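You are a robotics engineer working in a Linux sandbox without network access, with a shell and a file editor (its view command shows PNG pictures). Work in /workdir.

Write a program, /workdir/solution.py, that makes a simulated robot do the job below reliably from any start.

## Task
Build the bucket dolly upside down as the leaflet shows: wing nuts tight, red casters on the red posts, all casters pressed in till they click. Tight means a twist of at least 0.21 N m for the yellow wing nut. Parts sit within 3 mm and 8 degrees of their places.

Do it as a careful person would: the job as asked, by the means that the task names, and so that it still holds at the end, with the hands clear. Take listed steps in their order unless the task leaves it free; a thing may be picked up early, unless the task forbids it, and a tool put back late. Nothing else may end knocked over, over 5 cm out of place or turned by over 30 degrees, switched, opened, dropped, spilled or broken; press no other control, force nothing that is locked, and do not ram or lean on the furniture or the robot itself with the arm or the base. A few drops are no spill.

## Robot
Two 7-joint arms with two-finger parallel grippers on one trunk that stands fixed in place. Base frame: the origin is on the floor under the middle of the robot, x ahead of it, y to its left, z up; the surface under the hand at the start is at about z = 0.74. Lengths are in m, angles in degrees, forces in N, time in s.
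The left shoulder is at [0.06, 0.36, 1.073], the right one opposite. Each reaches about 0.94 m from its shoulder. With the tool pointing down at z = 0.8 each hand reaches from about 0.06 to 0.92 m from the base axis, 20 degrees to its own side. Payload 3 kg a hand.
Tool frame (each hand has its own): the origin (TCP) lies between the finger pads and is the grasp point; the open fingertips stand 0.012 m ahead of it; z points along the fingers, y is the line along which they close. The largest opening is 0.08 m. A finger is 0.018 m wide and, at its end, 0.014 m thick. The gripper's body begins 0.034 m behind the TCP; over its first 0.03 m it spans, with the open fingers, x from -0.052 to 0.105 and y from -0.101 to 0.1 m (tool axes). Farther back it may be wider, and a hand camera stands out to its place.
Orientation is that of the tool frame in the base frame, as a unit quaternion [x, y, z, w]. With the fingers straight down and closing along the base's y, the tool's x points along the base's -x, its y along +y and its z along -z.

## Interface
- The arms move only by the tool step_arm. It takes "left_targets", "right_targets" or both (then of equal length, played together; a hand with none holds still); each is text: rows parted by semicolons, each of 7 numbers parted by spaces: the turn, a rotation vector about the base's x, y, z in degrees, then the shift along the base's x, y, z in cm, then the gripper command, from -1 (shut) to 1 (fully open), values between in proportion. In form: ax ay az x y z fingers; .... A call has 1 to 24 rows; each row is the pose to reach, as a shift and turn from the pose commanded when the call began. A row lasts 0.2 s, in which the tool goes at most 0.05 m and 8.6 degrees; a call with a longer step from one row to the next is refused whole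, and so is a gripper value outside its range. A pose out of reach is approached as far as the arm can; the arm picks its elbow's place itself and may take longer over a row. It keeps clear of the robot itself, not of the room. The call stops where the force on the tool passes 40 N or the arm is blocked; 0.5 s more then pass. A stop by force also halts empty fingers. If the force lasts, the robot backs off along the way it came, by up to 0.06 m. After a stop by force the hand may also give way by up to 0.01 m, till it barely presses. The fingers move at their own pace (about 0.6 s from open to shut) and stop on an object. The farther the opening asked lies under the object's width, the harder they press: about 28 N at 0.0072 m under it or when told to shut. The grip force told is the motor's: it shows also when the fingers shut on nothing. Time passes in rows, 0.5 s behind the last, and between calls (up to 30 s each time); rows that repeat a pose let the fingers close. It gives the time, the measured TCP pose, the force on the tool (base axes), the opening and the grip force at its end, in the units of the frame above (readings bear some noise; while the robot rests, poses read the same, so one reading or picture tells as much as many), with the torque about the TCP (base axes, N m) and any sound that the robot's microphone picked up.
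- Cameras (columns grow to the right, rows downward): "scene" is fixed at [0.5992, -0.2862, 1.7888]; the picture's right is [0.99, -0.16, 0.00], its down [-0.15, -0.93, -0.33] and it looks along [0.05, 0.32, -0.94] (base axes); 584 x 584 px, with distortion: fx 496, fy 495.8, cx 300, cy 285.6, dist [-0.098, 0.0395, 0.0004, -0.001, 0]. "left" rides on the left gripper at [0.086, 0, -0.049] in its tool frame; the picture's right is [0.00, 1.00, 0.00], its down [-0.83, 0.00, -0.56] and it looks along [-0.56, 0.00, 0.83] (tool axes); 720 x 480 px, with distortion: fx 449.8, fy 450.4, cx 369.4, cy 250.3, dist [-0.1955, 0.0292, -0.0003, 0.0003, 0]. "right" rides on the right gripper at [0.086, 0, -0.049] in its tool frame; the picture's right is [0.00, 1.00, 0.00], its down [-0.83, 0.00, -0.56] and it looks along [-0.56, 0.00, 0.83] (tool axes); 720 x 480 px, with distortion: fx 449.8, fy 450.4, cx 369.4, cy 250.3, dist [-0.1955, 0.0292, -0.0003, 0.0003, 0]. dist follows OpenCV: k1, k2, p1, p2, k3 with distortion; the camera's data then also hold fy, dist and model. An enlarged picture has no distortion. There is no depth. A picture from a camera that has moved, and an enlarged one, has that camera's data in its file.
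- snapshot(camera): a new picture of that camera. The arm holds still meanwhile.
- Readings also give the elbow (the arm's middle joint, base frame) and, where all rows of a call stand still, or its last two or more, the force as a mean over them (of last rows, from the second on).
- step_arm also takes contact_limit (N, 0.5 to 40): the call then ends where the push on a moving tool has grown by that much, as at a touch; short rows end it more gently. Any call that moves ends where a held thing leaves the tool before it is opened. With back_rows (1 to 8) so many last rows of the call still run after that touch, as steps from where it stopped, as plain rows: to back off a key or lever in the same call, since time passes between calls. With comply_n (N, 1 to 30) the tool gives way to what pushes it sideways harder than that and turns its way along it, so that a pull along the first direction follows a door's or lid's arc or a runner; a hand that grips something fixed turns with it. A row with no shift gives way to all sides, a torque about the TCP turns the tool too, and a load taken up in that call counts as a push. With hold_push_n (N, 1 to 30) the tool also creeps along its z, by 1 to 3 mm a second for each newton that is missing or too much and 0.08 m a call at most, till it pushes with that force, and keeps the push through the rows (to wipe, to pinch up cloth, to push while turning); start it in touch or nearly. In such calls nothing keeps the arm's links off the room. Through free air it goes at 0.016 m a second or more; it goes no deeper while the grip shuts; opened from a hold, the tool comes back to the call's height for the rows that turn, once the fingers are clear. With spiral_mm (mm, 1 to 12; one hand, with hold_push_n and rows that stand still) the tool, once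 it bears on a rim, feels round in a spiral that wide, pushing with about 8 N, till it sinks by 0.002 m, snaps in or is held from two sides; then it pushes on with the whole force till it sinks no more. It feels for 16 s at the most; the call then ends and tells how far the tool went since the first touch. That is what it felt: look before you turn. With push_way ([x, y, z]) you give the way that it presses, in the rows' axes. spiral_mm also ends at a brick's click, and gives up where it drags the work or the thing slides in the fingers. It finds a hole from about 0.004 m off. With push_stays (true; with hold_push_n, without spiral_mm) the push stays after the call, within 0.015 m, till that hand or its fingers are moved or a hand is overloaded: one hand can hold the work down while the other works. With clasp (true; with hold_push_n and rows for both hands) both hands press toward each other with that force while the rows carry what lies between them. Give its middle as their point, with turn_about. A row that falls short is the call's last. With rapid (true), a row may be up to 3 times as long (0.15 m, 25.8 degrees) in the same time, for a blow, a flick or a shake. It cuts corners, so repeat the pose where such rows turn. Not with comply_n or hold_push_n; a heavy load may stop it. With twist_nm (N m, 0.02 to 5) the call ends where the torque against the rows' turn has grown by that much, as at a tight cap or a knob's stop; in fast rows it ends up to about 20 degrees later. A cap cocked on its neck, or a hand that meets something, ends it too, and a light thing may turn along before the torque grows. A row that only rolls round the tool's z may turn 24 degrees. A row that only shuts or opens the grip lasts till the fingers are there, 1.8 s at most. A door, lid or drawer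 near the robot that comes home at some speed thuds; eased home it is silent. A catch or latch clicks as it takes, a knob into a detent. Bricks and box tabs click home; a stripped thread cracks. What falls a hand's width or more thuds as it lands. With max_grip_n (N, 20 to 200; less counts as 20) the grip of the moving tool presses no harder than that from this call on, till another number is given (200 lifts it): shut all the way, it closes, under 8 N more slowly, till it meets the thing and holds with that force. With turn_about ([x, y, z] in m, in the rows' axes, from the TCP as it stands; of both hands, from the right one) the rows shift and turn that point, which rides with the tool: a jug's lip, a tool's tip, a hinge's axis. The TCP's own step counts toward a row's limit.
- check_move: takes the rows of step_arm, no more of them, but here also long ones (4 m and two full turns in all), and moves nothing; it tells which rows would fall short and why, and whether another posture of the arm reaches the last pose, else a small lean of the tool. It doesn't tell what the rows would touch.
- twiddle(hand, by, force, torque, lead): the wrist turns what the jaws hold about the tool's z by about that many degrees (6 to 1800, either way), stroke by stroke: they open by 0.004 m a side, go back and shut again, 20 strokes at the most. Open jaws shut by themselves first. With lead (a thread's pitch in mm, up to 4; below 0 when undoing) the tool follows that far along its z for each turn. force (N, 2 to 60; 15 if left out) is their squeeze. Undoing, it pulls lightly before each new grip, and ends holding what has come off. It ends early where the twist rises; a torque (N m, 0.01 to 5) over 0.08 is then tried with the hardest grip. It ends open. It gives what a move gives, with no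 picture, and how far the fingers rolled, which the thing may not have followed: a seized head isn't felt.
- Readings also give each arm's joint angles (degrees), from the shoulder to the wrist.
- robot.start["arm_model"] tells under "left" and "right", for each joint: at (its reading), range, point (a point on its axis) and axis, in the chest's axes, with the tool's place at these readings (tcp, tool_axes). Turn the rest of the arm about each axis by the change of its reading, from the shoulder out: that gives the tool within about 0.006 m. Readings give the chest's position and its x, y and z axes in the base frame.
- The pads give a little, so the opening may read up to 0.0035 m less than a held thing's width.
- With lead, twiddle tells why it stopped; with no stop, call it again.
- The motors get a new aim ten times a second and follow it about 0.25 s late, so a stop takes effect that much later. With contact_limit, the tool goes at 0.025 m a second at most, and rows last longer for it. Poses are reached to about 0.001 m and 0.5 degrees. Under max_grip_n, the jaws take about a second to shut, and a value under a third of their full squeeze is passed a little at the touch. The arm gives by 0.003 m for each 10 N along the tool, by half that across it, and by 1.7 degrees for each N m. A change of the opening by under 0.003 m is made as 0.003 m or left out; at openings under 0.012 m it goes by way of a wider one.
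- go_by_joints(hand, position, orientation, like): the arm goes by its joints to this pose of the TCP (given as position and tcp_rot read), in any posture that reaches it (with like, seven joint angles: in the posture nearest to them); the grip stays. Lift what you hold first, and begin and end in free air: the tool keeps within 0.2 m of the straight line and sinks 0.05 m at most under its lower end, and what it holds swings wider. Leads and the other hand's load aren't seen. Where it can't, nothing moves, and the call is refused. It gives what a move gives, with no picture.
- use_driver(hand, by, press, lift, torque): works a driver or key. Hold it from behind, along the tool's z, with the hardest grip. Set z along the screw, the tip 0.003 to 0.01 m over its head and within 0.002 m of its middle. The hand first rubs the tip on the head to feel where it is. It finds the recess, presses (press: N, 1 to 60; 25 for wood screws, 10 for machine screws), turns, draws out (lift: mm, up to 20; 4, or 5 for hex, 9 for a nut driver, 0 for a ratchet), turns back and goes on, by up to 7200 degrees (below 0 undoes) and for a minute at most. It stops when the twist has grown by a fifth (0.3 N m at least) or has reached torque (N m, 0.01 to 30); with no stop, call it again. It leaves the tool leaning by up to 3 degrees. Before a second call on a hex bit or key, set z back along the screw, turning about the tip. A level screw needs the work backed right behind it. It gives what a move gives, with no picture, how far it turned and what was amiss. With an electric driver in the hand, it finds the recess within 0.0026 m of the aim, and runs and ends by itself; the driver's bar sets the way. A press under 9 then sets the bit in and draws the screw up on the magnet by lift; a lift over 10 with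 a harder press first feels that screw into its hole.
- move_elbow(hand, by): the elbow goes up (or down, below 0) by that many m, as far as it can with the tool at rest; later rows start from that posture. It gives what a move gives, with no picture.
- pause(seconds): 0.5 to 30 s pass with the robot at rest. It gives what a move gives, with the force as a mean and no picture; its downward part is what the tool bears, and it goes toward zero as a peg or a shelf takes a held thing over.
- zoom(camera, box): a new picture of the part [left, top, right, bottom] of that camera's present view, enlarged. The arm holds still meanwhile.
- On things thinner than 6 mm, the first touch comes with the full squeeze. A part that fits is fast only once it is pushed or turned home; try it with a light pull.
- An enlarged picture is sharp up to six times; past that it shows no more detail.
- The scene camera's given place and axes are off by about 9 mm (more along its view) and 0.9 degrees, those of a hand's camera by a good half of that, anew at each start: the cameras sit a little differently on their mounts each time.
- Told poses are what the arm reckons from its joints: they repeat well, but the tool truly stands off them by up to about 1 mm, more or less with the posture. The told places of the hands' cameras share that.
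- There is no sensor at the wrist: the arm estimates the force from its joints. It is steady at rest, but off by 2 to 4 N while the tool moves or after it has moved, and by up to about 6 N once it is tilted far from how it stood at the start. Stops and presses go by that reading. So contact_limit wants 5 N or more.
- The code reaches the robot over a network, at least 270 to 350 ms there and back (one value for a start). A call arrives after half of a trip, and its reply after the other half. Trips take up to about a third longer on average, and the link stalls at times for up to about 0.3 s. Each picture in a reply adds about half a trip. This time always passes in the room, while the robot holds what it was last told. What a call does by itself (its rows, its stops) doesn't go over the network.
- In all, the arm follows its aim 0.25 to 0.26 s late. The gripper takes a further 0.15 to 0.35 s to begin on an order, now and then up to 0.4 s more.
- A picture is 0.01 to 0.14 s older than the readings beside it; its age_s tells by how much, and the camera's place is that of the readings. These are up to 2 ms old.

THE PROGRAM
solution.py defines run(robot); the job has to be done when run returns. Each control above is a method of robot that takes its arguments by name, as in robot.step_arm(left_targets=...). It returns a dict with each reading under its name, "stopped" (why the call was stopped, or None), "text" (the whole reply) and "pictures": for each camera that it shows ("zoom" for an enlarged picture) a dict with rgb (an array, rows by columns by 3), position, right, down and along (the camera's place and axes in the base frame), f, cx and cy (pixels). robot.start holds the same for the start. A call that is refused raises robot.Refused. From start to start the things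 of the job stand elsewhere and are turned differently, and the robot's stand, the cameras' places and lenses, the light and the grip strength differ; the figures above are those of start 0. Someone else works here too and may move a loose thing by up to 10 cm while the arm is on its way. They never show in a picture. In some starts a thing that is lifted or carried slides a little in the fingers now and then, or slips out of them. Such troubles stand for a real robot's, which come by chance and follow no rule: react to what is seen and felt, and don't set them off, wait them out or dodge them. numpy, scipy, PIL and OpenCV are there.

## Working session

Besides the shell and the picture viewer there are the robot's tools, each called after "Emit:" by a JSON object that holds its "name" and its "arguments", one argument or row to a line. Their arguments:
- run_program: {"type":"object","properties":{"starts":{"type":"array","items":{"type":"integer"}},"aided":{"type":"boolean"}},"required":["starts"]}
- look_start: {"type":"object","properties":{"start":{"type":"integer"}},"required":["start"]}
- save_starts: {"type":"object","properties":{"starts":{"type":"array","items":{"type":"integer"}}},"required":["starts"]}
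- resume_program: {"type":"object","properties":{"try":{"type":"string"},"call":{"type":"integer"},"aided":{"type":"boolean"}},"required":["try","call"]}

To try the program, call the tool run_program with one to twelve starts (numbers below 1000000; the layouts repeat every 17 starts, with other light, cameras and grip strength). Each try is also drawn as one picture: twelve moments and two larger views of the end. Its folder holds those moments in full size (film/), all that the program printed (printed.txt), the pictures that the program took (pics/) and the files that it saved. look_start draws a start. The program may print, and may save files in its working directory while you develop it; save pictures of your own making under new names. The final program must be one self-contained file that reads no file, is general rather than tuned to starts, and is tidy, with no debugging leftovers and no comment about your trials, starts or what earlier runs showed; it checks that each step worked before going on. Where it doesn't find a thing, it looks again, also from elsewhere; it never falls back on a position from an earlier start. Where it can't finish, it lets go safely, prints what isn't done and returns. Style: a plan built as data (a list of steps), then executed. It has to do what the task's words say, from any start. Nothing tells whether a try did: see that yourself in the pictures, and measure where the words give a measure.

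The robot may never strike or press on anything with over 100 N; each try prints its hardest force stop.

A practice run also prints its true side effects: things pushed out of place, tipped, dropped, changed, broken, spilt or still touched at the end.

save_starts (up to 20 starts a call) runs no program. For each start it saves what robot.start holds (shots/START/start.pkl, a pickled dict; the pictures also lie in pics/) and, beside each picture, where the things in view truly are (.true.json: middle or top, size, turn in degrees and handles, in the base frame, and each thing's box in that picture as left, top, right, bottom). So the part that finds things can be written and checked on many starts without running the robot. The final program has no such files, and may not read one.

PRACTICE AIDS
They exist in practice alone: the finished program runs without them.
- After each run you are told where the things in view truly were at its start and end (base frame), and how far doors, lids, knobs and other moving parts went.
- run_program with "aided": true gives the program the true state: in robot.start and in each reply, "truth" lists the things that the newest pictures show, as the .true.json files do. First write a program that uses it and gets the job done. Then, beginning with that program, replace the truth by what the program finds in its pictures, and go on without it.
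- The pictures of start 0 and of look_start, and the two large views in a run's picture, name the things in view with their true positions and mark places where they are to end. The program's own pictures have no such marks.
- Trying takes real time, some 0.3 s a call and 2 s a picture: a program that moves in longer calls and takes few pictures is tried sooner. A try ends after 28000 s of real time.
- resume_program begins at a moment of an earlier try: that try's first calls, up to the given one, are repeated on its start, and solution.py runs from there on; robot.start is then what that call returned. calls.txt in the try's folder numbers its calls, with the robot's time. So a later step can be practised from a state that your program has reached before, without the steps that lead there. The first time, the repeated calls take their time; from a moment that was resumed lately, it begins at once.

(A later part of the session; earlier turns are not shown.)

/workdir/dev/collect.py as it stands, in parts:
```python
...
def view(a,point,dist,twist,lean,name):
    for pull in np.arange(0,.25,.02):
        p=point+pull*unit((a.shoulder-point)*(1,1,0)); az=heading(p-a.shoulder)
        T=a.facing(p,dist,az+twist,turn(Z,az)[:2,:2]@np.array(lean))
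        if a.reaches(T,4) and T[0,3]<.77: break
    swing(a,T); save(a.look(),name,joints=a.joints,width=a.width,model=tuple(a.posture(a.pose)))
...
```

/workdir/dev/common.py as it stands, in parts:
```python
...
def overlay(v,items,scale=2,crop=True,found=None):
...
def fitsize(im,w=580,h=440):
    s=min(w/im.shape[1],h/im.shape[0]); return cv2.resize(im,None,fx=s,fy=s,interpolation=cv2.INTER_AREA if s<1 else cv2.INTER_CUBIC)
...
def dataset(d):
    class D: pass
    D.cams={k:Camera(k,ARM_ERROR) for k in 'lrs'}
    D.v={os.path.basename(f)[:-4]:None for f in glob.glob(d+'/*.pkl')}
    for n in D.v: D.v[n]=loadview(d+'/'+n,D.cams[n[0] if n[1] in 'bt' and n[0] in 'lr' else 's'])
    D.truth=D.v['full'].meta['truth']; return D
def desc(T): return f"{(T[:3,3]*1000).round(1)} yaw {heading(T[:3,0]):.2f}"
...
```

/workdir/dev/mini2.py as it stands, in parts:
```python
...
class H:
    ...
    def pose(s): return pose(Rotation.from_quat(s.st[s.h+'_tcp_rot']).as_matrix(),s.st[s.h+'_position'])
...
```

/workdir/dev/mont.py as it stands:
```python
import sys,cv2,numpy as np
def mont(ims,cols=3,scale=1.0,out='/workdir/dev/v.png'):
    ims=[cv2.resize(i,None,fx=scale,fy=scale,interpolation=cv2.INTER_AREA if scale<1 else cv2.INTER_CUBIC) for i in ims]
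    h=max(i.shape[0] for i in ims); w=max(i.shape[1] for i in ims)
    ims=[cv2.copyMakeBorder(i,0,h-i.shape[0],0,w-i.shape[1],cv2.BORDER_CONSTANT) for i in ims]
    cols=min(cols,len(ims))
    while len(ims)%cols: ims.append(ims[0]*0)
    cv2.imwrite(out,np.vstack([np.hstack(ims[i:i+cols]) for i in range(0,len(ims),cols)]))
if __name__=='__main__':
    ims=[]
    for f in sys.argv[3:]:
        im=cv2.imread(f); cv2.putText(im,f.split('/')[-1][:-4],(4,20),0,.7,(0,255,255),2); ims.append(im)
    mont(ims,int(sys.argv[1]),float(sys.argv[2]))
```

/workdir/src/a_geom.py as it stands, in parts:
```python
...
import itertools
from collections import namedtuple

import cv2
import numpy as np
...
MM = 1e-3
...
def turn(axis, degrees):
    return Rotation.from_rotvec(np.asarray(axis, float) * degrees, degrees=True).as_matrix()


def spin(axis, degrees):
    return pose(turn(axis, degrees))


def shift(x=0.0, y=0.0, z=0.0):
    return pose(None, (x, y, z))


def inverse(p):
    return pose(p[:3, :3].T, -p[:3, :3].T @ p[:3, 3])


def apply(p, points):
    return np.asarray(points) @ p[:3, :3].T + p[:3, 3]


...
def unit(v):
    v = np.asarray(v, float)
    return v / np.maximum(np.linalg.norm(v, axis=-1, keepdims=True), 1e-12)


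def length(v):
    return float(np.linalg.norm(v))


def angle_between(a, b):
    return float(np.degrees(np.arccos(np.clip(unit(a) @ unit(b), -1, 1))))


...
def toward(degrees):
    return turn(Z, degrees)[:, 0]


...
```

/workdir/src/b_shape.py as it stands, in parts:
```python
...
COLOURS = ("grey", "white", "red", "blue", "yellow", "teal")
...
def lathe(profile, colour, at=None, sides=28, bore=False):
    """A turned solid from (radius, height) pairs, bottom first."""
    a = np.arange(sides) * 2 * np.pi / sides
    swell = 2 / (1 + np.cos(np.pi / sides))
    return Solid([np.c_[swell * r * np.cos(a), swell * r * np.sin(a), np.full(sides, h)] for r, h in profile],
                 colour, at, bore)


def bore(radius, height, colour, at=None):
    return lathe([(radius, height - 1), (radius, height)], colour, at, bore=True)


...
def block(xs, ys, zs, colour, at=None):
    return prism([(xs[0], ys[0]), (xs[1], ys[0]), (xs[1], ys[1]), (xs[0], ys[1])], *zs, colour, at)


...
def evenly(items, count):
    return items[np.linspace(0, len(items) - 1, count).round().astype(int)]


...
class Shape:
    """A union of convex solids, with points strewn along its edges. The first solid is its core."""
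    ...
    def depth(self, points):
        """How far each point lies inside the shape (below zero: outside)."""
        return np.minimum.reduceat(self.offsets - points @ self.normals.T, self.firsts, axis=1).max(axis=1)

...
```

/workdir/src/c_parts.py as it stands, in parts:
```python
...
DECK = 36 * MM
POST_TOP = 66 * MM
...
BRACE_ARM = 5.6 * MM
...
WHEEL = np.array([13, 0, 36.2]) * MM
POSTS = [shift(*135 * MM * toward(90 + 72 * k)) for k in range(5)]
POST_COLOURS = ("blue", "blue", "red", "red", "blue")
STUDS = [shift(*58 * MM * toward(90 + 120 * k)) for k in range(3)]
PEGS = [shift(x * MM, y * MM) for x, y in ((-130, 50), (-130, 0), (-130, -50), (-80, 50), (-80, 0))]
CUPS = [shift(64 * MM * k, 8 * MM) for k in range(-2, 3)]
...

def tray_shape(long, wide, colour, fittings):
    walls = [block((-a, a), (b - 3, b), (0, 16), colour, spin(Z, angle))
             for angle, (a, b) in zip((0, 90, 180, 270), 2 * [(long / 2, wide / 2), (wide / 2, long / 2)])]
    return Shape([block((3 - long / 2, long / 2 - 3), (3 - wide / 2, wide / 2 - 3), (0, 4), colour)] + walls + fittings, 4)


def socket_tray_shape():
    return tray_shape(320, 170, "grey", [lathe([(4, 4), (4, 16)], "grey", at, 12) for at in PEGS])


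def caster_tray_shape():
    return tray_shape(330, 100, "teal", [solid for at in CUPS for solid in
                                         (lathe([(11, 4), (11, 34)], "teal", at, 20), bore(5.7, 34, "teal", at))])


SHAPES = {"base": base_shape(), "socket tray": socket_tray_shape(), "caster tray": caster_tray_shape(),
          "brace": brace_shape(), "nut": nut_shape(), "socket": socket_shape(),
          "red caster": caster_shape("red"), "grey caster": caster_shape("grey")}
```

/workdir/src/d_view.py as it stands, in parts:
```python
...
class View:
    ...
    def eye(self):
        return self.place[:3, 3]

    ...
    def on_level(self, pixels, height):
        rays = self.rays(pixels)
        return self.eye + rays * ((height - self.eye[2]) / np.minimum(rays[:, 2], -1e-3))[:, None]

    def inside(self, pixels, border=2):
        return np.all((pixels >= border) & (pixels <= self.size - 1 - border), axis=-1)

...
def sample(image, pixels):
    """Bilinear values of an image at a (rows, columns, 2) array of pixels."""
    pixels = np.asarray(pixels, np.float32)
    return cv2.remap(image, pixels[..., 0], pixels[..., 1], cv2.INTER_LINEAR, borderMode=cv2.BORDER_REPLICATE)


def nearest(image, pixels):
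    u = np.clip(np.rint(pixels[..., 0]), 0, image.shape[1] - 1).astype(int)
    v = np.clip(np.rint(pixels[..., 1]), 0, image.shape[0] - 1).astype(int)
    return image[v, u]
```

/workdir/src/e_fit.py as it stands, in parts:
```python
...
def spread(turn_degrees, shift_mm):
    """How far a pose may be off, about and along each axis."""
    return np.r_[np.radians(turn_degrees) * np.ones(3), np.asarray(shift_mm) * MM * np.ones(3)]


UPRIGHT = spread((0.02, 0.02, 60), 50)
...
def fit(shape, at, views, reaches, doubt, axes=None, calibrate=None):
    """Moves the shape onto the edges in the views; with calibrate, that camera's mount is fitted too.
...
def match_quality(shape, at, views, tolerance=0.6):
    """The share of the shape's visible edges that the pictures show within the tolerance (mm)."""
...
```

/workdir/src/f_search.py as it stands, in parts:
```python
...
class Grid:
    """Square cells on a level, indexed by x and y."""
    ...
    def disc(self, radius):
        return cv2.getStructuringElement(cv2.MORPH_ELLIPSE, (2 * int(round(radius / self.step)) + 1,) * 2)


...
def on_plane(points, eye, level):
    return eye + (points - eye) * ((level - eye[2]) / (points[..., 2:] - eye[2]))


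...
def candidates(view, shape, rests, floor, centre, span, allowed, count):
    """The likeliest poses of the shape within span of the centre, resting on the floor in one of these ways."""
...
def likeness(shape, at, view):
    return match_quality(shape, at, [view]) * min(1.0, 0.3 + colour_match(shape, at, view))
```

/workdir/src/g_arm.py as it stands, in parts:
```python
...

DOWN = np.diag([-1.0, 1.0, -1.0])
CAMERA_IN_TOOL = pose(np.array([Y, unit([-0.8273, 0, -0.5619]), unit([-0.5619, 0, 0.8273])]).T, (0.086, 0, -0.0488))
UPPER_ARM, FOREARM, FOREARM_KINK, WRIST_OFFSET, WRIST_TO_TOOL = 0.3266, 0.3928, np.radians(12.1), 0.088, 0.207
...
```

View /workdir/dev/v.png

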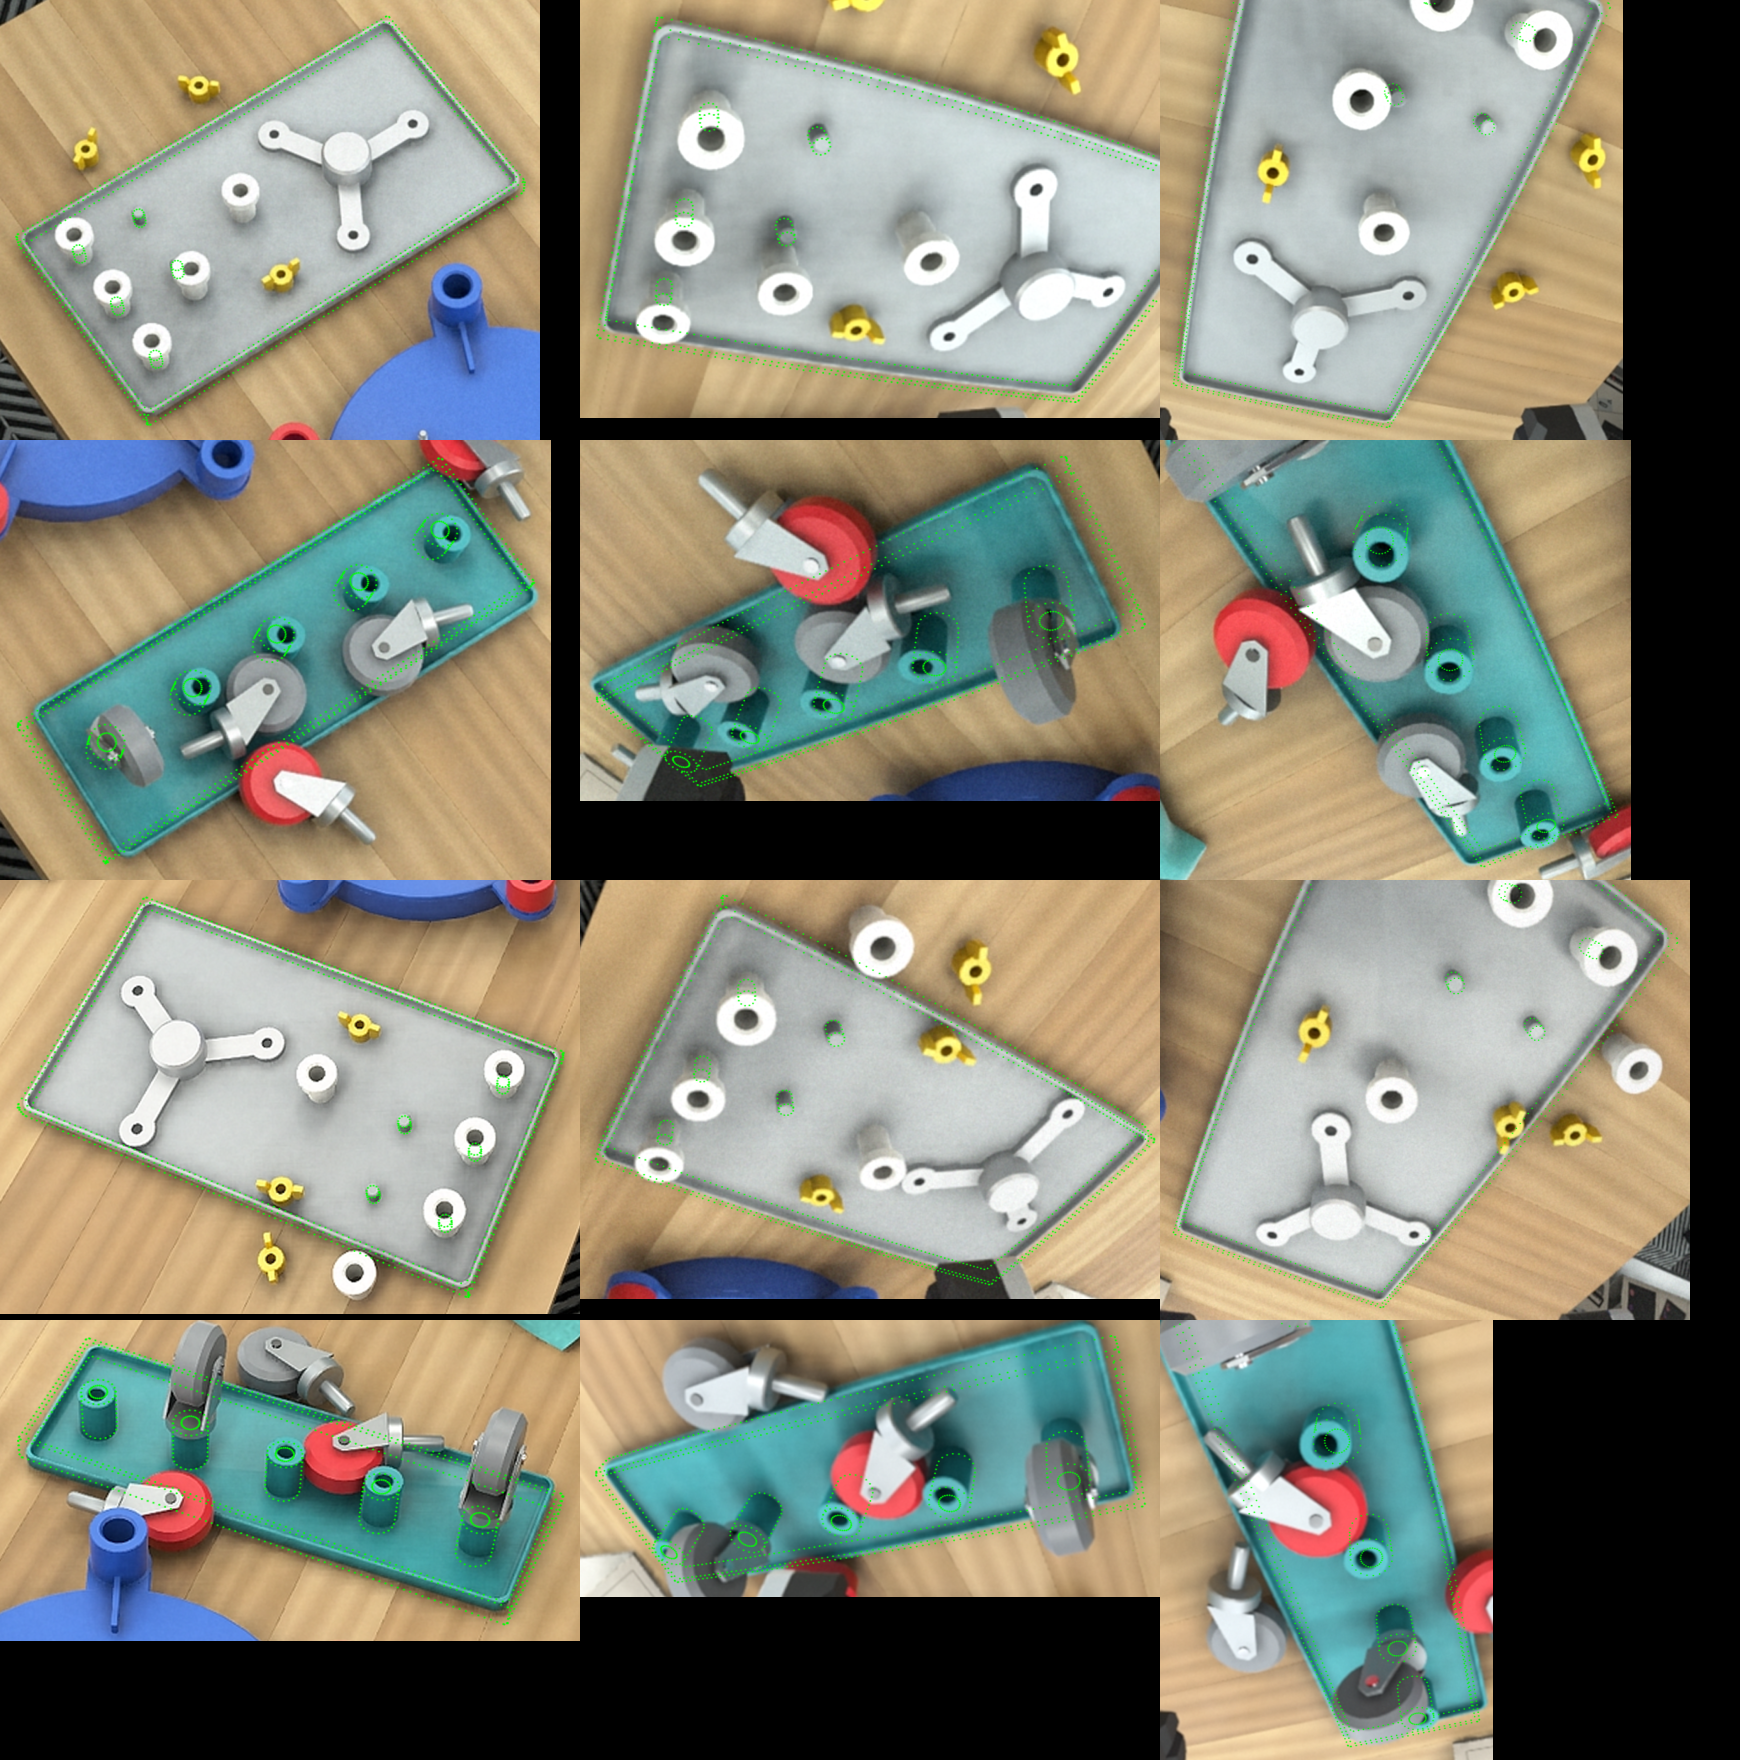

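```bash
cd /workdir/dev; grep -h -o '"teal[^}]*' ../shots/{4,7}/pics/*scene.true.json | cut -c1-150; cat > t11.py <<'E'
from common import *
cal=pickle.load(open('/workdir/dev/cal014.pkl','rb')); Ds={}
for s in (2,8,14):
    D=dataset(f'/workdir/runs/014_start{s}'); Ds[s]=(D.cams,D.v)
    for h in 'lrs': D.cams[h].mount=cal[s][h]
init={('l',2):(.7806,.1674,0),('l',8):(.7797,.3215,0),('l',14):(.780,.168,0),('r',2):(.778,-.348,-4),('r',8):(.78,-.195,0),('r',14):(.78,-.346,0)}
def tray(p,h):
    long,wide,wall,th,off,top,r=p
    col='grey' if h=='l' else 'teal'
    walls=[block((4-a,a-4),(b-th,b),(0,wall),col,spin(Z,an)) for an,(a,b) in zip((0,90,180,270),2*[(long/2,wide/2),(wide/2,long/2)])]
    fitt=[lathe([(r,4),(r,top)],'grey',at,12) for at in PEGS] if h=='l' else [s for k in range(-2,3) for s in(lathe([(r,4),(r,top)],'teal',shift(.064*k,off*MM),20),bore(5.7,top,'teal',shift(.064*k,off*MM)))]
    return Shape([block((th-long/2,long/2-th),(th-wide/2,wide/2-th),(0,4),col)]+walls+fitt,4)
for h,p in(('l',[320,170,12,3,0,16,4]),('r',[320,110,12,3,8,34,11])):
    at={s:pose(turn(Z,init[h,s][2]),[*init[h,s][:2],.74]) for s in Ds}
    def sc(p,keep=False):
        T=tray(p,h); q=0
        for s,(c,v) in Ds.items():
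            vs=[v[h+'t0'],v[h+'t1']]; a=fit(T,at[s],vs,[6,4,3,2,1.5] if keep else [2,1.2],spread((.02,.02,5),(10,10,.3)))
            if keep: at[s]=a
            q+=match_quality(T,a,vs,1.0)/3
        return q
    best=sc(p,True)
    for st in(4,2,1):
        for i in([0,1,2,3,5] if h=='l' else range(7)):
            for d in(1,-1):
                while True:
                    q=list(p); q[i]+=d*st*(.3 if i in(3,6) else 1); r=sc(q) if q[2]>5 and q[3]>1 else 0
                    if r>best+.002: best,p=r,q
                    else: break
        best=sc(p,True); print(h,np.round(p,1),round(best,3),[desc(a) for a in at.values()],flush=True)
E
OMP_NUM_THREADS=1 python t11.py
```

```text
"teal caster tray", "centre": [0.73, -0.395, 0.757], "size": [0.11, 0.32, 0.034], "yaw": -90.0, "tilt": 0, "foot_top_z": [0.74, 0.774], "box": [377, 3
"teal caster tray", "centre": [0.782, -0.293, 0.757], "size": [0.11, 0.32, 0.034], "yaw": -91.0, "tilt": 0, "foot_top_z": [0.74, 0.774], "box": [379, 
l [320 170  12   3   0  16   4] 0.732 ['[780.5 169.2 740. ] yaw 0.12', '[779.1 321.  740.1] yaw 0.34', '[779.5 169.8 739.6] yaw 0.00']
l [320.  170.   12.    2.4   0.   14.    4. ] 0.736 ['[781.1 168.9 739.9] yaw 0.12', '[779.7 320.9 739.8] yaw 0.30', '[779.5 168.8 739.6] yaw -0.06']
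l [319.  169.   12.    2.1   0.   14.    4. ] 0.756 ['[780.7 169.3 739.9] yaw 0.08', '[779.2 320.9 739.9] yaw 0.24', '[779.6 169.6 739.4] yaw -0.05']
r [320.  110.   12.    3.    8.   34.   12.2] 0.642 ['[ 776.1 -351.8  740.1] yaw -4.07', '[ 780.3 -195.1  740.1] yaw 0.05', '[ 780.  -345.9  740. ] yaw -0.11']
r [320.  110.   12.    2.4   8.   34.   11.6] 0.679 ['[ 776.3 -351.7  740.1] yaw -4.06', '[ 780.5 -195.   740. ] yaw 0.03', '[ 780.  -345.9  739.9] yaw -0.10']
r [320.  110.   12.    2.4   8.   34.   11.6] 0.678 ['[ 776.3 -351.7  740. ] yaw -4.07', '[ 780.5 -195.   740. ] yaw 0.02', '[ 780.  -345.9  739.7] yaw -0.10']
```

```bash
cd /workdir; python - <<'E'
p='src/c_parts.py'; s=open(p).read()
a=s.index('def tray_shape'); b=s.index('SHAPES = ')
s=s[:a]+'''def tray_shape(long, wide, colour, fittings):
    walls = [block((2 - a, a - 2), (b - 2.3, b), (0, 12), colour, spin(Z, angle))
             for angle, (a, b) in zip((0, 90, 180, 270), 2 * [(long / 2, wide / 2), (wide / 2, long / 2)])]
    floor = block((2.3 - long / 2, long / 2 - 2.3), (2.3 - wide / 2, wide / 2 - 2.3), (0, 4), colour)
    return Shape([floor] + walls + fittings, 4)


def socket_tray_shape():
    return tray_shape(319.5, 169.5, "grey", [lathe([(4, 4), (4, 15)], "grey", at, 12) for at in PEGS])


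def caster_tray_shape():
    cups = [(lathe([(11.7, 4), (11.7, 34)], "teal", at, 20), bore(5.7, 34, "teal", at)) for at in CUPS]
    return tray_shape(319.5, 109.5, "teal", list(itertools.chain(*cups)))


'''+s[b:].rstrip('\n')+'''


@dataclass(eq=False)
class Seat:
    """A place that takes a part. The heights count from where the part ends."""
    name: str
    kind: str
    at: np.ndarray
    turns: tuple
    mouth: float
    rests_at: float
    let_go_at: float


ANY_TURN = tuple(range(0, 360, 15))
BRACE_SEATS = [Seat("the brace", "brace", shift(z=DECK), (0, 120, 240), 19 * MM, 0, 3 * MM)]
NUT_SEATS = [Seat(f"wing nut {k + 1}", "nut", at @ shift(z=DECK + BRACE_ARM), ANY_TURN, 13 * MM, 6.5 * MM, 7.5 * MM)
             for k, at in enumerate(STUDS)]
SOCKET_SEATS = [Seat(f"socket {k + 1}", "socket", at @ shift(z=42.3 * MM), ANY_TURN, 24 * MM, 0, 9 * MM)
                for k, at in enumerate(POSTS)]
CASTER_SEATS = [Seat(f"caster {k + 1}", "red caster" if colour == "red" else "grey caster", at @ shift(z=75 * MM),
                     ANY_TURN, 26.5 * MM, 1.5 * MM, 10 * MM) for k, (at, colour) in enumerate(zip(POSTS, POST_COLOURS))]
CUP_SEATS = [Seat("a cup", "", at @ shift(z=34 * MM), ANY_TURN, 27 * MM, 0, 10 * MM) for at in CUPS]
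OPEN_FLOOR = Seat("a free spot", "", np.eye(4), (0,), 0, 0, 2 * MM)

DOWN = np.diag([-1.0, 1.0, -1.0])
Grasp = namedtuple("Grasp", "at width cost")
Kind = namedtuple("Kind", "count rests tumbled set_down symmetries grasps")


def grasps(point, width, closings, pitches, back, cost=0.0, within=np.eye(4)):
    """Tool poses on a part: closing along its y turned by each closing, pitched about that line, from both sides."""
    rotations = [turn(Z, closing + side) @ turn(Y, pitch) @ DOWN
                 for closing, side, pitch in itertools.product(closings, (0, 180), pitches)]
    return [Grasp(within @ pose(r, (np.array(point) - back * r[:, 2]) * MM), width * MM, cost) for r in rotations]


def lying(tilts, rolls):
    """Ways to lie, each with the turn about the vertical after which it looks the same."""
    return [(turn(X, tilt) @ turn(Z, roll), 360) for tilt in tilts for roll in rolls]


def either_way(*angles):
    return sorted({sign * angle for angle in angles for sign in (-1, 1)})


def caster_kind(count):
    by_axle = grasps((9, 0, 33), 30, [0], either_way(0, 10, 20, 30, 45, 60, 75, 90, 105), 3)
    by_tread = [grasp for about in either_way(0, 20, 40) for grasp in
                grasps((0, 0, 0), 50, [90], either_way(35, 40, 45, 50, 60, 75, 90, 105, 120, 135), 4,
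                       0.3 + abs(about) / 60, shift(*WHEEL) @ spin(Y, about))]
    by_stem = grasps((0, 0, -13), 10, range(0, 180, 30), either_way(60, 75, 90, 105, 120, 135), 4, 1.5)
    rests = lying([0], [0]) + lying((80, 96, 114), either_way(0, 25, 55, 90, 125, 155) + [180])
    return Kind(count, rests, lying((50, 140), range(0, 360, 45)), [turn(X, 90), turn(X, -90)], [0],
                by_axle + by_tread + by_stem)


def nut_kind():
    pitches = either_way(0, 10, 20, 30, 45, 60, 75, 90, 110, 130, 150, 165) + [180]
    holds = [grasp for back in (8, 10, 12.5) for grasp in
             grasps((0, 0, 9), 16, [0], pitches, back, (back - 8) / 6) + grasps((0, 0, 12), 30, [90], pitches, back, back / 6)]
    return Kind(3, [(np.eye(3), 180)], lying((45, 70, 90, 115, 140, 175), range(0, 180, 30)),
                [np.eye(3), turn(X, 90)], [0, 180], holds)


def socket_kind():
    pitches = either_way(0, 10, 20, 30, 40, 47, 60, 75, 90, 110, 130, 140, 160) + [180]
    by_flange = grasps((0, 0, 28), 26, [0], pitches, 7)
    by_body = grasps((0, 0, 10), 18, [0], [p for p in pitches if abs(p) >= 90], 7, 0.5)
    return Kind(5, [(np.eye(3), 1)], lying((81, 100), [0]) + [(turn(X, 180), 1)], [np.eye(3), turn(X, 81)],
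                range(0, 180, 15), by_flange + by_body)


def brace_kind():
    by_hub = grasps((0, 0, 18), 36, range(0, 180, 15), either_way(0, 10, 20, 30, 40), 4)
    return Kind(1, [(np.eye(3), 120)], lying((12,), range(0, 120, 30)), [np.eye(3)], [0], by_hub)


KINDS = {"brace": brace_kind(), "socket": socket_kind(), "nut": nut_kind(),
         "red caster": caster_kind(2), "grey caster": caster_kind(3)}
'''
open(p,'w').write(s)
p='src/a_geom.py'; s=open(p).read()
s=s.replace("from collections import namedtuple\n","from collections import namedtuple\nfrom dataclasses import dataclass\n")
s=s.rstrip('\n')+'''


def tilt(p):
    return angle_between(p[:3, 2], Z)
'''
open(p,'w').write(s)
p='src/g_arm.py'; s=open(p).read()
s=s.replace("DOWN = np.diag([-1.0, 1.0, -1.0])\n","")
open(p,'w').write(s)
E
sed -i 's/for tilt in tilts for roll in rolls/for angle in tilts for roll in rolls/; s/(turn(X, tilt) @ turn(Z, roll), 360)/(turn(X, angle) @ turn(Z, roll), 360)/' src/c_parts.py
cat > src/h_world.py <<'E'


# ---------------------------------------------------------------- what is on the table

TABLE = 0.74
ROOM = Grid((0.2, -0.95), (1.3, 0.95), 2 * MM)
WORK_MIDDLE = np.array([0.75, 0.0, TABLE])
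ON_TABLE = [(np.eye(3), 360)]
SEEN = 0.42
COARSE = (6, 5, 4, 3, 2.5, 2, 1.5, 1.2, 1)


class Thing:
    def __init__(self, kind, at):
        self.kind, self.shape, self.at = kind, SHAPES[kind], at

    @property
    def core(self):
        return apply(self.at, self.shape.core)

    def floor_under(self, point):
        """The height of this thing's core solid if the point lies over it, else of the table."""
        solid = self.shape.solids[0]
        local = np.r_[apply(inverse(self.at), point)[:2], self.shape.core[2]]
        return TABLE + solid.rings[..., 2].max() * np.all(solid.normals @ local < solid.offsets)

    def stamp(self, heights):
        """Raises a map of heights to this thing's top."""
        for solid in self.shape.solids:
            corners = apply(self.at, solid.rings.reshape(-1, 3))
            (x0, y0), (x1, y1) = ROOM.cells(corners.min(axis=0)), ROOM.cells(corners.max(axis=0))
            cells = np.dstack(np.mgrid[x0:x1 + 1, y0:y1 + 1]) * ROOM.step + ROOM.low
            normals = solid.normals @ self.at[:3, :3].T
            rise = np.where(np.abs(normals[:, 2]) < 1e-6, 1e-6, normals[:, 2])
            z = (solid.offsets + normals @ self.at[:3, 3] - cells @ normals[:, :2].T) / rise
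            top, bottom = z[..., rise > 0].min(axis=2), z[..., rise < 0].max(axis=2)
            patch = heights[x0:x1 + 1, y0:y1 + 1]
            np.maximum(patch, np.where(top > bottom, top, 0), out=patch)

    def outline(self, view):
        """The cells of the table that the thing covers in the picture."""
        mask = np.zeros(ROOM.size, np.uint8)
        for solid in self.shape.solids:
            x, y = ROOM.cells(on_plane(apply(self.at, solid.rings.reshape(-1, 3)), view.eye, TABLE))
            cv2.fillConvexPoly(mask, cv2.convexHull(np.int32(np.c_[y, x])), 1)
        return mask


def distance_inside(mask):
    return cv2.distanceTransform(np.uint8(mask), cv2.DIST_L2, 5) * ROOM.step


def slid_to(at, point, eye, height):
    """The pose moved along the line of sight till that point of it has the height."""
    return shift(*(on_plane(point, eye, height) - point)) @ at


def doubt_of(at):
    return spread((1, 1, 15), (6, 6, 0.7)) if tilt(at) < 6 else spread(12, (8, 8, 5))


class World:
    def __init__(self):
        self.base = None
        self.trays, self.loose = [], []
        self.built = {}
        self.table = self.bulky = self.ground = None

    def seated(self, seat):
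        return Thing(seat.kind, self.base.at @ self.built[seat])

    def things(self):
        return [self.base] + self.trays + self.loose + [self.seated(seat) for seat in self.built]

    def floor_at(self, point):
        return max(thing.floor_under(point) for thing in [self.base] + self.trays)

    def heights(self, without=()):
        """The height of everything but the given things and seats, cell by cell."""
        heights = self.ground.copy()
        for thing in [self.base] + self.trays + self.loose + [self.seated(s) for s in self.built if s not in without]:
            if thing not in without:
                thing.stamp(heights)
        return heights

    def holders(self):
        """The cups and fitted sockets that take a caster's stem, with the thing that each is on."""
        cups = [(seat, tray) for tray in self.trays if tray.kind == "caster tray" for seat in CUP_SEATS]
        return cups + [(seat, self.base) for seat, socket in zip(CASTER_SEATS, SOCKET_SEATS)
                       if socket in self.built and seat not in self.built]

    def block_view(self, view, point, radius, hand=()):
        """Tells the view what may hide a thing of that radius at the point; the thing itself doesn't."""
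        view.blockers = list(hand)
        for thing in self.things():
            away = thing.core - point
            aside = length(np.cross(away, unit(view.eye - point)))
            if length(away) > 3 * MM and aside < radius + 1.3 * thing.shape.radius:
                view.blockers.append((thing.shape, thing.at))

    def find_base(self, view):
        """The base's pose in a picture of the table, or None."""
        shape = SHAPES["base"]
        view.blockers = []
        found = [fit(shape, at, [view], (10, 8, 6, 4, 3, 3), UPRIGHT)
                 for at in candidates(view, shape, ON_TABLE, TABLE, WORK_MIDDLE, 0.5, lambda points: True, 3)]
        at = max(found, key=lambda p: likeness(shape, p, view), default=None)
        if at is None or likeness(shape, at, view) < 0.35:
            return None
        rim = np.array([15 * MM * toward(angle) + height * Z for angle in ANY_TURN for height in (0.045, 0.055, POST_TOP)])
        red = [nearest(view.colours, view.pixels(apply(at @ post, rim)))[:, COLOURS.index("red")].mean() for post in POSTS]
        wanted = [k for k, colour in enumerate(POST_COLOURS) if colour == "red"]
        return at @ spin(Z, 72 * max(range(5), key=lambda j: sum(red[(k + j) % 5] for k in wanted)))

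    def map_table(self, view):
        """Finds the table top by the colour round the base; tells which of its cells show something else."""
        points = ROOM.points(TABLE)
        pixels = view.pixels(points)
        r, g, b = np.log(sample(view.smooth, pixels) + 10).transpose(2, 0, 1)
        tint = np.dstack([r - g, b - g])
        away = np.linalg.norm(points - self.base.at[:3, 3], axis=2)
        ring = tint[(away > 0.13) & (away < 0.2) & (nearest(view.colours, pixels).max(axis=2) < 0.5)]
        bare = (np.abs(tint - np.median(ring, axis=0)) < (0.1, 0.12)).all(axis=2) & view.inside(pixels)
        bare = cv2.morphologyEx(np.uint8(bare), cv2.MORPH_OPEN, ROOM.disc(6 * MM))
        labels = ndimage.label(bare | (cv2.dilate(self.base.outline(view), ROOM.disc(0.02)) & (away < 0.125)))[0]
        sizes = np.bincount(labels.ravel()) * ROOM.step ** 2
        near = np.unique(labels[(away < 0.3) & (labels > 0)])
        top = np.isin(labels, near[sizes[near] > 0.01])
        self.table = np.zeros(ROOM.size, np.uint8)
        cv2.fillConvexPoly(self.table, cv2.convexHull(cv2.findNonZero(np.uint8(top))), 1)
        return self.table & ~bare & 1

    def map_ground(self, view, covered):
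        """Gives a height to the bulky things that aren't of the kit, and to all that lies beyond the table."""
        for thing in self.things():
            covered = covered & ~cv2.dilate(thing.outline(view), ROOM.disc(8 * MM)) & 1
        bulky = cv2.dilate(cv2.morphologyEx(covered, cv2.MORPH_OPEN, ROOM.disc(0.035)), ROOM.disc(0.03)) & covered
        paper = nearest(view.colours, view.pixels(ROOM.points(TABLE)))[..., COLOURS.index("white")]
        labels, count = ndimage.label(bulky)
        tops = np.r_[0, np.where(ndimage.mean(paper, labels, range(1, count + 1)) > 0.25, 0.35, 0.07)]
        near_side = np.maximum.accumulate(self.table[::-1], axis=0)[::-1]
        beyond = np.clip(1.6 * (distance_inside(1 - near_side) - 0.05), 0, 0.2)
        self.bulky = bulky
        self.ground = np.float32(TABLE + beyond + np.minimum(0.01 + 3 * distance_inside(bulky), tops[labels]))

    def settle_tray(self, tray, views, reaches):
        """Fits the tray whichever way round suits the pictures; tells how well."""
        options = [fit(tray.shape, tray.at @ spin(Z, angle), views, reaches, spread((0.02, 0.02, 3), (8, 8, 0.3)))
                   for angle in (0, 180)]
        qualities = [match_quality(tray.shape, at, views, 1.0) for at in options]
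        best = int(qualities[1] > qualities[0] + 0.015)
        if qualities[best] > 0.3:
            tray.at = options[best]
        return qualities[best]

    def find_trays(self, view):
        self.trays = []
        inner = distance_inside(self.table) > 0.03
        for kind in ("socket tray", "caster tray"):
            view.blockers = []
            trays = [Thing(kind, at) for at in candidates(view, SHAPES[kind], [(np.eye(3), 180)], TABLE, WORK_MIDDLE, 0.6,
                                                          lambda points: inner[ROOM.cells(points)], 2)]
            qualities = [self.settle_tray(tray, [view], (8, 6, 4, 3, 3)) for tray in trays]
            if max(qualities, default=0) > 0.3:
                self.trays.append(trays[int(np.argmax(qualities))])

    def settle(self, kind, at, view, hand=()):
        """A part's rough pose, set on what bears it and fitted to the picture; and how well it fits."""
        shape = SHAPES[kind]
        core = apply(at, shape.core)
        if tilt(at) < 6 and kind.endswith("caster"):
            stands = [anchor.at @ seat.at @ shift(z=seat.rests_at) for seat, anchor in self.holders()]
            options = [(slid_to(at, at[:3, 3], view.eye, stand[2, 3]), stand) for stand in stands]
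            at = next((p for p, stand in options if length(p[:3, 3] - stand[:3, 3]) < 0.012), at)
        else:
            above = core[2] - apply(at, shape.corners)[:, 2].min()
            at = slid_to(at, core, view.eye, self.floor_at(core) + above)
        self.block_view(view, apply(at, shape.core), shape.radius, hand)
        view.blockers = [(s, p) for s, p in view.blockers if s is not shape or length(apply(p, s.core) - core) > 0.012]
        at = fit(shape, at, [view], COARSE, doubt_of(at))
        return likeness(shape, at, view), at

    def search(self, kind, view, centre, span, wanted, rests, hand=()):
        """Adds up to so many parts of a kind that the picture shows round the centre; tells which."""
        shape, known = SHAPES[kind], self.loose + [self.seated(seat) for seat in self.built]
        free = cv2.dilate(self.table, ROOM.disc(0.02)) & ~cv2.erode(self.bulky, ROOM.disc(0.03)) & 1
        for thing in known:
            free &= ~cv2.erode(thing.outline(view), ROOM.disc(2 * MM))
        rough = candidates(view, shape, rests, TABLE + 2 * MM, centre, span, lambda points: free[ROOM.cells(points)] > 0,
                           2 + wanted * (2 if len(rests) == 1 else 5))
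        added = []
        for quality, at in sorted((self.settle(kind, at, view, hand) for at in rough), key=lambda pair: -pair[0]):
            thing = Thing(kind, at)
            if quality > SEEN and len(added) < wanted and not any(overlap(thing, other) for other in known + added):
                thing.quality = quality
                added.append(thing)
        self.loose += added
        return added

    def missing(self, kind, held):
        return KINDS[kind].count - sum(thing.kind == kind for thing in self.things() + held)


def overlap(a, b):
    return any(np.mean(one.shape.depth(apply(inverse(one.at) @ other.at, evenly(other.shape.points, 80))) > -MM) > 0.2
               or length(one.core - other.core) < 0.012 for one, other in ((a, b), (b, a)))
E
cat > dev/t12.py <<'E'
from common import *
cal=pickle.load(open('/workdir/dev/cal014.pkl','rb')); ims=[]; maps=[]; Ws={}
for s in map(int,sys.argv[1:]):
    D=dataset(f'/workdir/runs/014_start{s}'); full=D.v['full']; t=time.time()
    for h in 'lrs': D.cams[h].mount=cal[s][h]
    D.cams['s'].shake=spread(.02,.1)
    W=World(); W.base=Thing('base',W.find_base(full)); cov=W.map_table(full); W.find_trays(full); W.map_ground(full,cov); print(s,desc(W.base.at),[desc(x.at) for x in W.trays],round(time.time()-t,1))
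    for kind,K in KINDS.items():
        t=time.time()
        for tile in (('tr','tm','tl') if 'caster' in kind else ('tl','tm','tr')):
            n=W.missing(kind,[]); v=D.v[tile]
            if n: W.search(kind,v,v.on_level([v.size/2],.74)[0],.27,n,K.rests)
        for th in W.loose:
            if th.kind==kind:
                m=apply(th.at,th.shape.middle); tr=min((x for x in D.truth if x['name'].endswith(kind)),key=lambda x:length(x['centre']-m))
                print(f"   {kind:11} q {th.quality:.2f} err {((m-tr['centre'])*1e3).round(1)} tilt {tilt(th.at):.0f}/{tr['tilt']}")
        print('   missing',W.missing(kind,[]),round(time.time()-t,1))
    W.map_ground(full,cov); Ws[s]=dict(things=[(x.kind,x.at) for x in W.things()],table=W.table,bulky=W.bulky,ground=W.ground)
    for n in('tl','tr'): ims.append(fitsize(overlay(D.v[n],[(x.shape,x.at) for x in W.loose+W.trays if (x.core[1]>W.base.core[1])==(n=='tl')])))
    h=cv2.applyColorMap(np.uint8(np.clip((W.heights()-.74)/.2,0,1)**.6*255),cv2.COLORMAP_TURBO); h[(W.table==0)]//=2; ims.append(fitsize(np.ascontiguousarray(h[::-1,::-1])))
    pickle.dump(Ws[s],open(f'/workdir/dev/world{s}.pkl','wb'))
mont(ims,3)
E
cd dev; OMP_NUM_THREADS=1 python t12.py 2 7 8
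```

```text
2 [ 781.  -102.   740.5] yaw -95.72 ['[781.2 168.7 740. ] yaw -0.28', '[ 775.4 -351.3  740. ] yaw -4.01'] 2.9
   brace       q 0.89 err [-20.7  11.7   0.5] tilt 0/0
   missing 0 0.5
   socket      q 0.87 err [ 1.1 -0.4 -0.1] tilt 0/0
   socket      q 0.87 err [ 1.4 -0.5 -0.1] tilt 0/0
   socket      q 0.87 err [ 1.3 -0.8 -0.1] tilt 0/0
   socket      q 0.86 err [ 1.1 -0.6 -0.1] tilt 0/0
   socket      q 0.50 err [ 15.5 207.4  -4.1] tilt 0/0
   missing 0 0.8
   nut         q 0.85 err [ 2.3 -0.1  0.1] tilt 0/0
   nut         q 0.84 err [2.1 0.1 0.1] tilt 0/0
   nut         q 0.70 err [ 1.3 -0.1  0.1] tilt 0/0
   missing 0 0.7
   red caster  q 0.77 err [-1.1 -0.5  1.5] tilt 100/99
   red caster  q 0.75 err [-1.3  0.2  2. ] tilt 82/81
   missing 0 1.8
   grey caster q 0.78 err [-0.7 -0.5 -0. ] tilt 95/93
   grey caster q 0.75 err [-0.2  0.1  0.2] tilt 0/0
   grey caster q 0.74 err [-0.  -0.6  0.3] tilt 89/90
   missing 0 3.3
7 [788.1 -43.8 740.1] yaw 90.02 ['[779.9 222.9 739.9] yaw -0.14', '[ 782.4 -293.1  740. ] yaw -0.37'] 2.4
   brace       q 0.88 err [-22.5  12.3   0.4] tilt 0/0
   missing 0 0.5
   socket      q 0.95 err [-0.2 -0.4 -0.1] tilt 0/0
   socket      q 0.95 err [-0.3 -0.4 -0.1] tilt 0/0
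   socket      q 0.88 err [-0.8 -0.2 -0.1] tilt 0/0
   socket      q 0.87 err [-0.8  0.1 -0.1] tilt 0/0
   socket      q 0.52 err [-56.8 -61.7   3.9] tilt 0/0
   missing 0 0.8
   nut         q 0.92 err [-0.1 -0.3  0.1] tilt 0/0
   nut         q 0.75 err [-0.9  0.2  0.1] tilt 0/0
   nut         q 0.67 err [-0.5  0.2  0.1] tilt 0/0
   missing 0 0.7
   red caster  q 0.80 err [ 1.8 -2.3 -4.2] tilt 118/118
   red caster  q 0.79 err [ 0.8 -1.2 -1.8] tilt 79/79
   missing 0 1.4
   grey caster q 0.80 err [-0.7  1.3  1.4] tilt 87/87
   grey caster q 0.77 err [ 1.2 -0.6  0.1] tilt 0/0
   grey caster q 0.49 err [-118.9  -49.7  -23.1] tilt 80/0
   missing 0 3.3
8 [793.8  64.1 739.9] yaw -88.24 ['[780.3 320.7 739.9] yaw -0.06', '[ 780.  -194.5  740. ] yaw -0.19'] 2.6
   brace       q 0.90 err [-12.2 -21.5   0.4] tilt 0/0
   missing 0 0.6
   socket      q 0.87 err [ 0.3 -0.2 -0.1] tilt 0/0
   socket      q 0.85 err [ 0.1  0.  -0.1] tilt 0/0
   socket      q 0.85 err [ 0.   0.1 -0.1] tilt 0/0
   socket      q 0.84 err [-0.1  0.  -0.1] tilt 0/0
   socket      q 0.82 err [ 0.1 -0.3 -0.1] tilt 0/0
   missing 0 1.0
   nut         q 0.64 err [ 0.4 -0.3  0.1] tilt 0/0
   nut         q 0.64 err [ 0.4 -0.4  0.1] tilt 0/0
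   nut         q 0.60 err [ 0.5 -0.2  0.1] tilt 0/0
   missing 0 0.6
   red caster  q 0.85 err [-0.5  1.3  1.6] tilt 90/90
   red caster  q 0.74 err [ 2.2 -5.7 -6.7] tilt 90/90
   missing 0 1.8
   grey caster q 0.75 err [0.8 0.6 0.4] tilt 89/90
   grey caster q 0.61 err [-119.3  145.   -29. ] tilt 76/0
   grey caster q 0.59 err [-112.7  -55.7  -27.9] tilt 82/0
   missing 0 3.8
```

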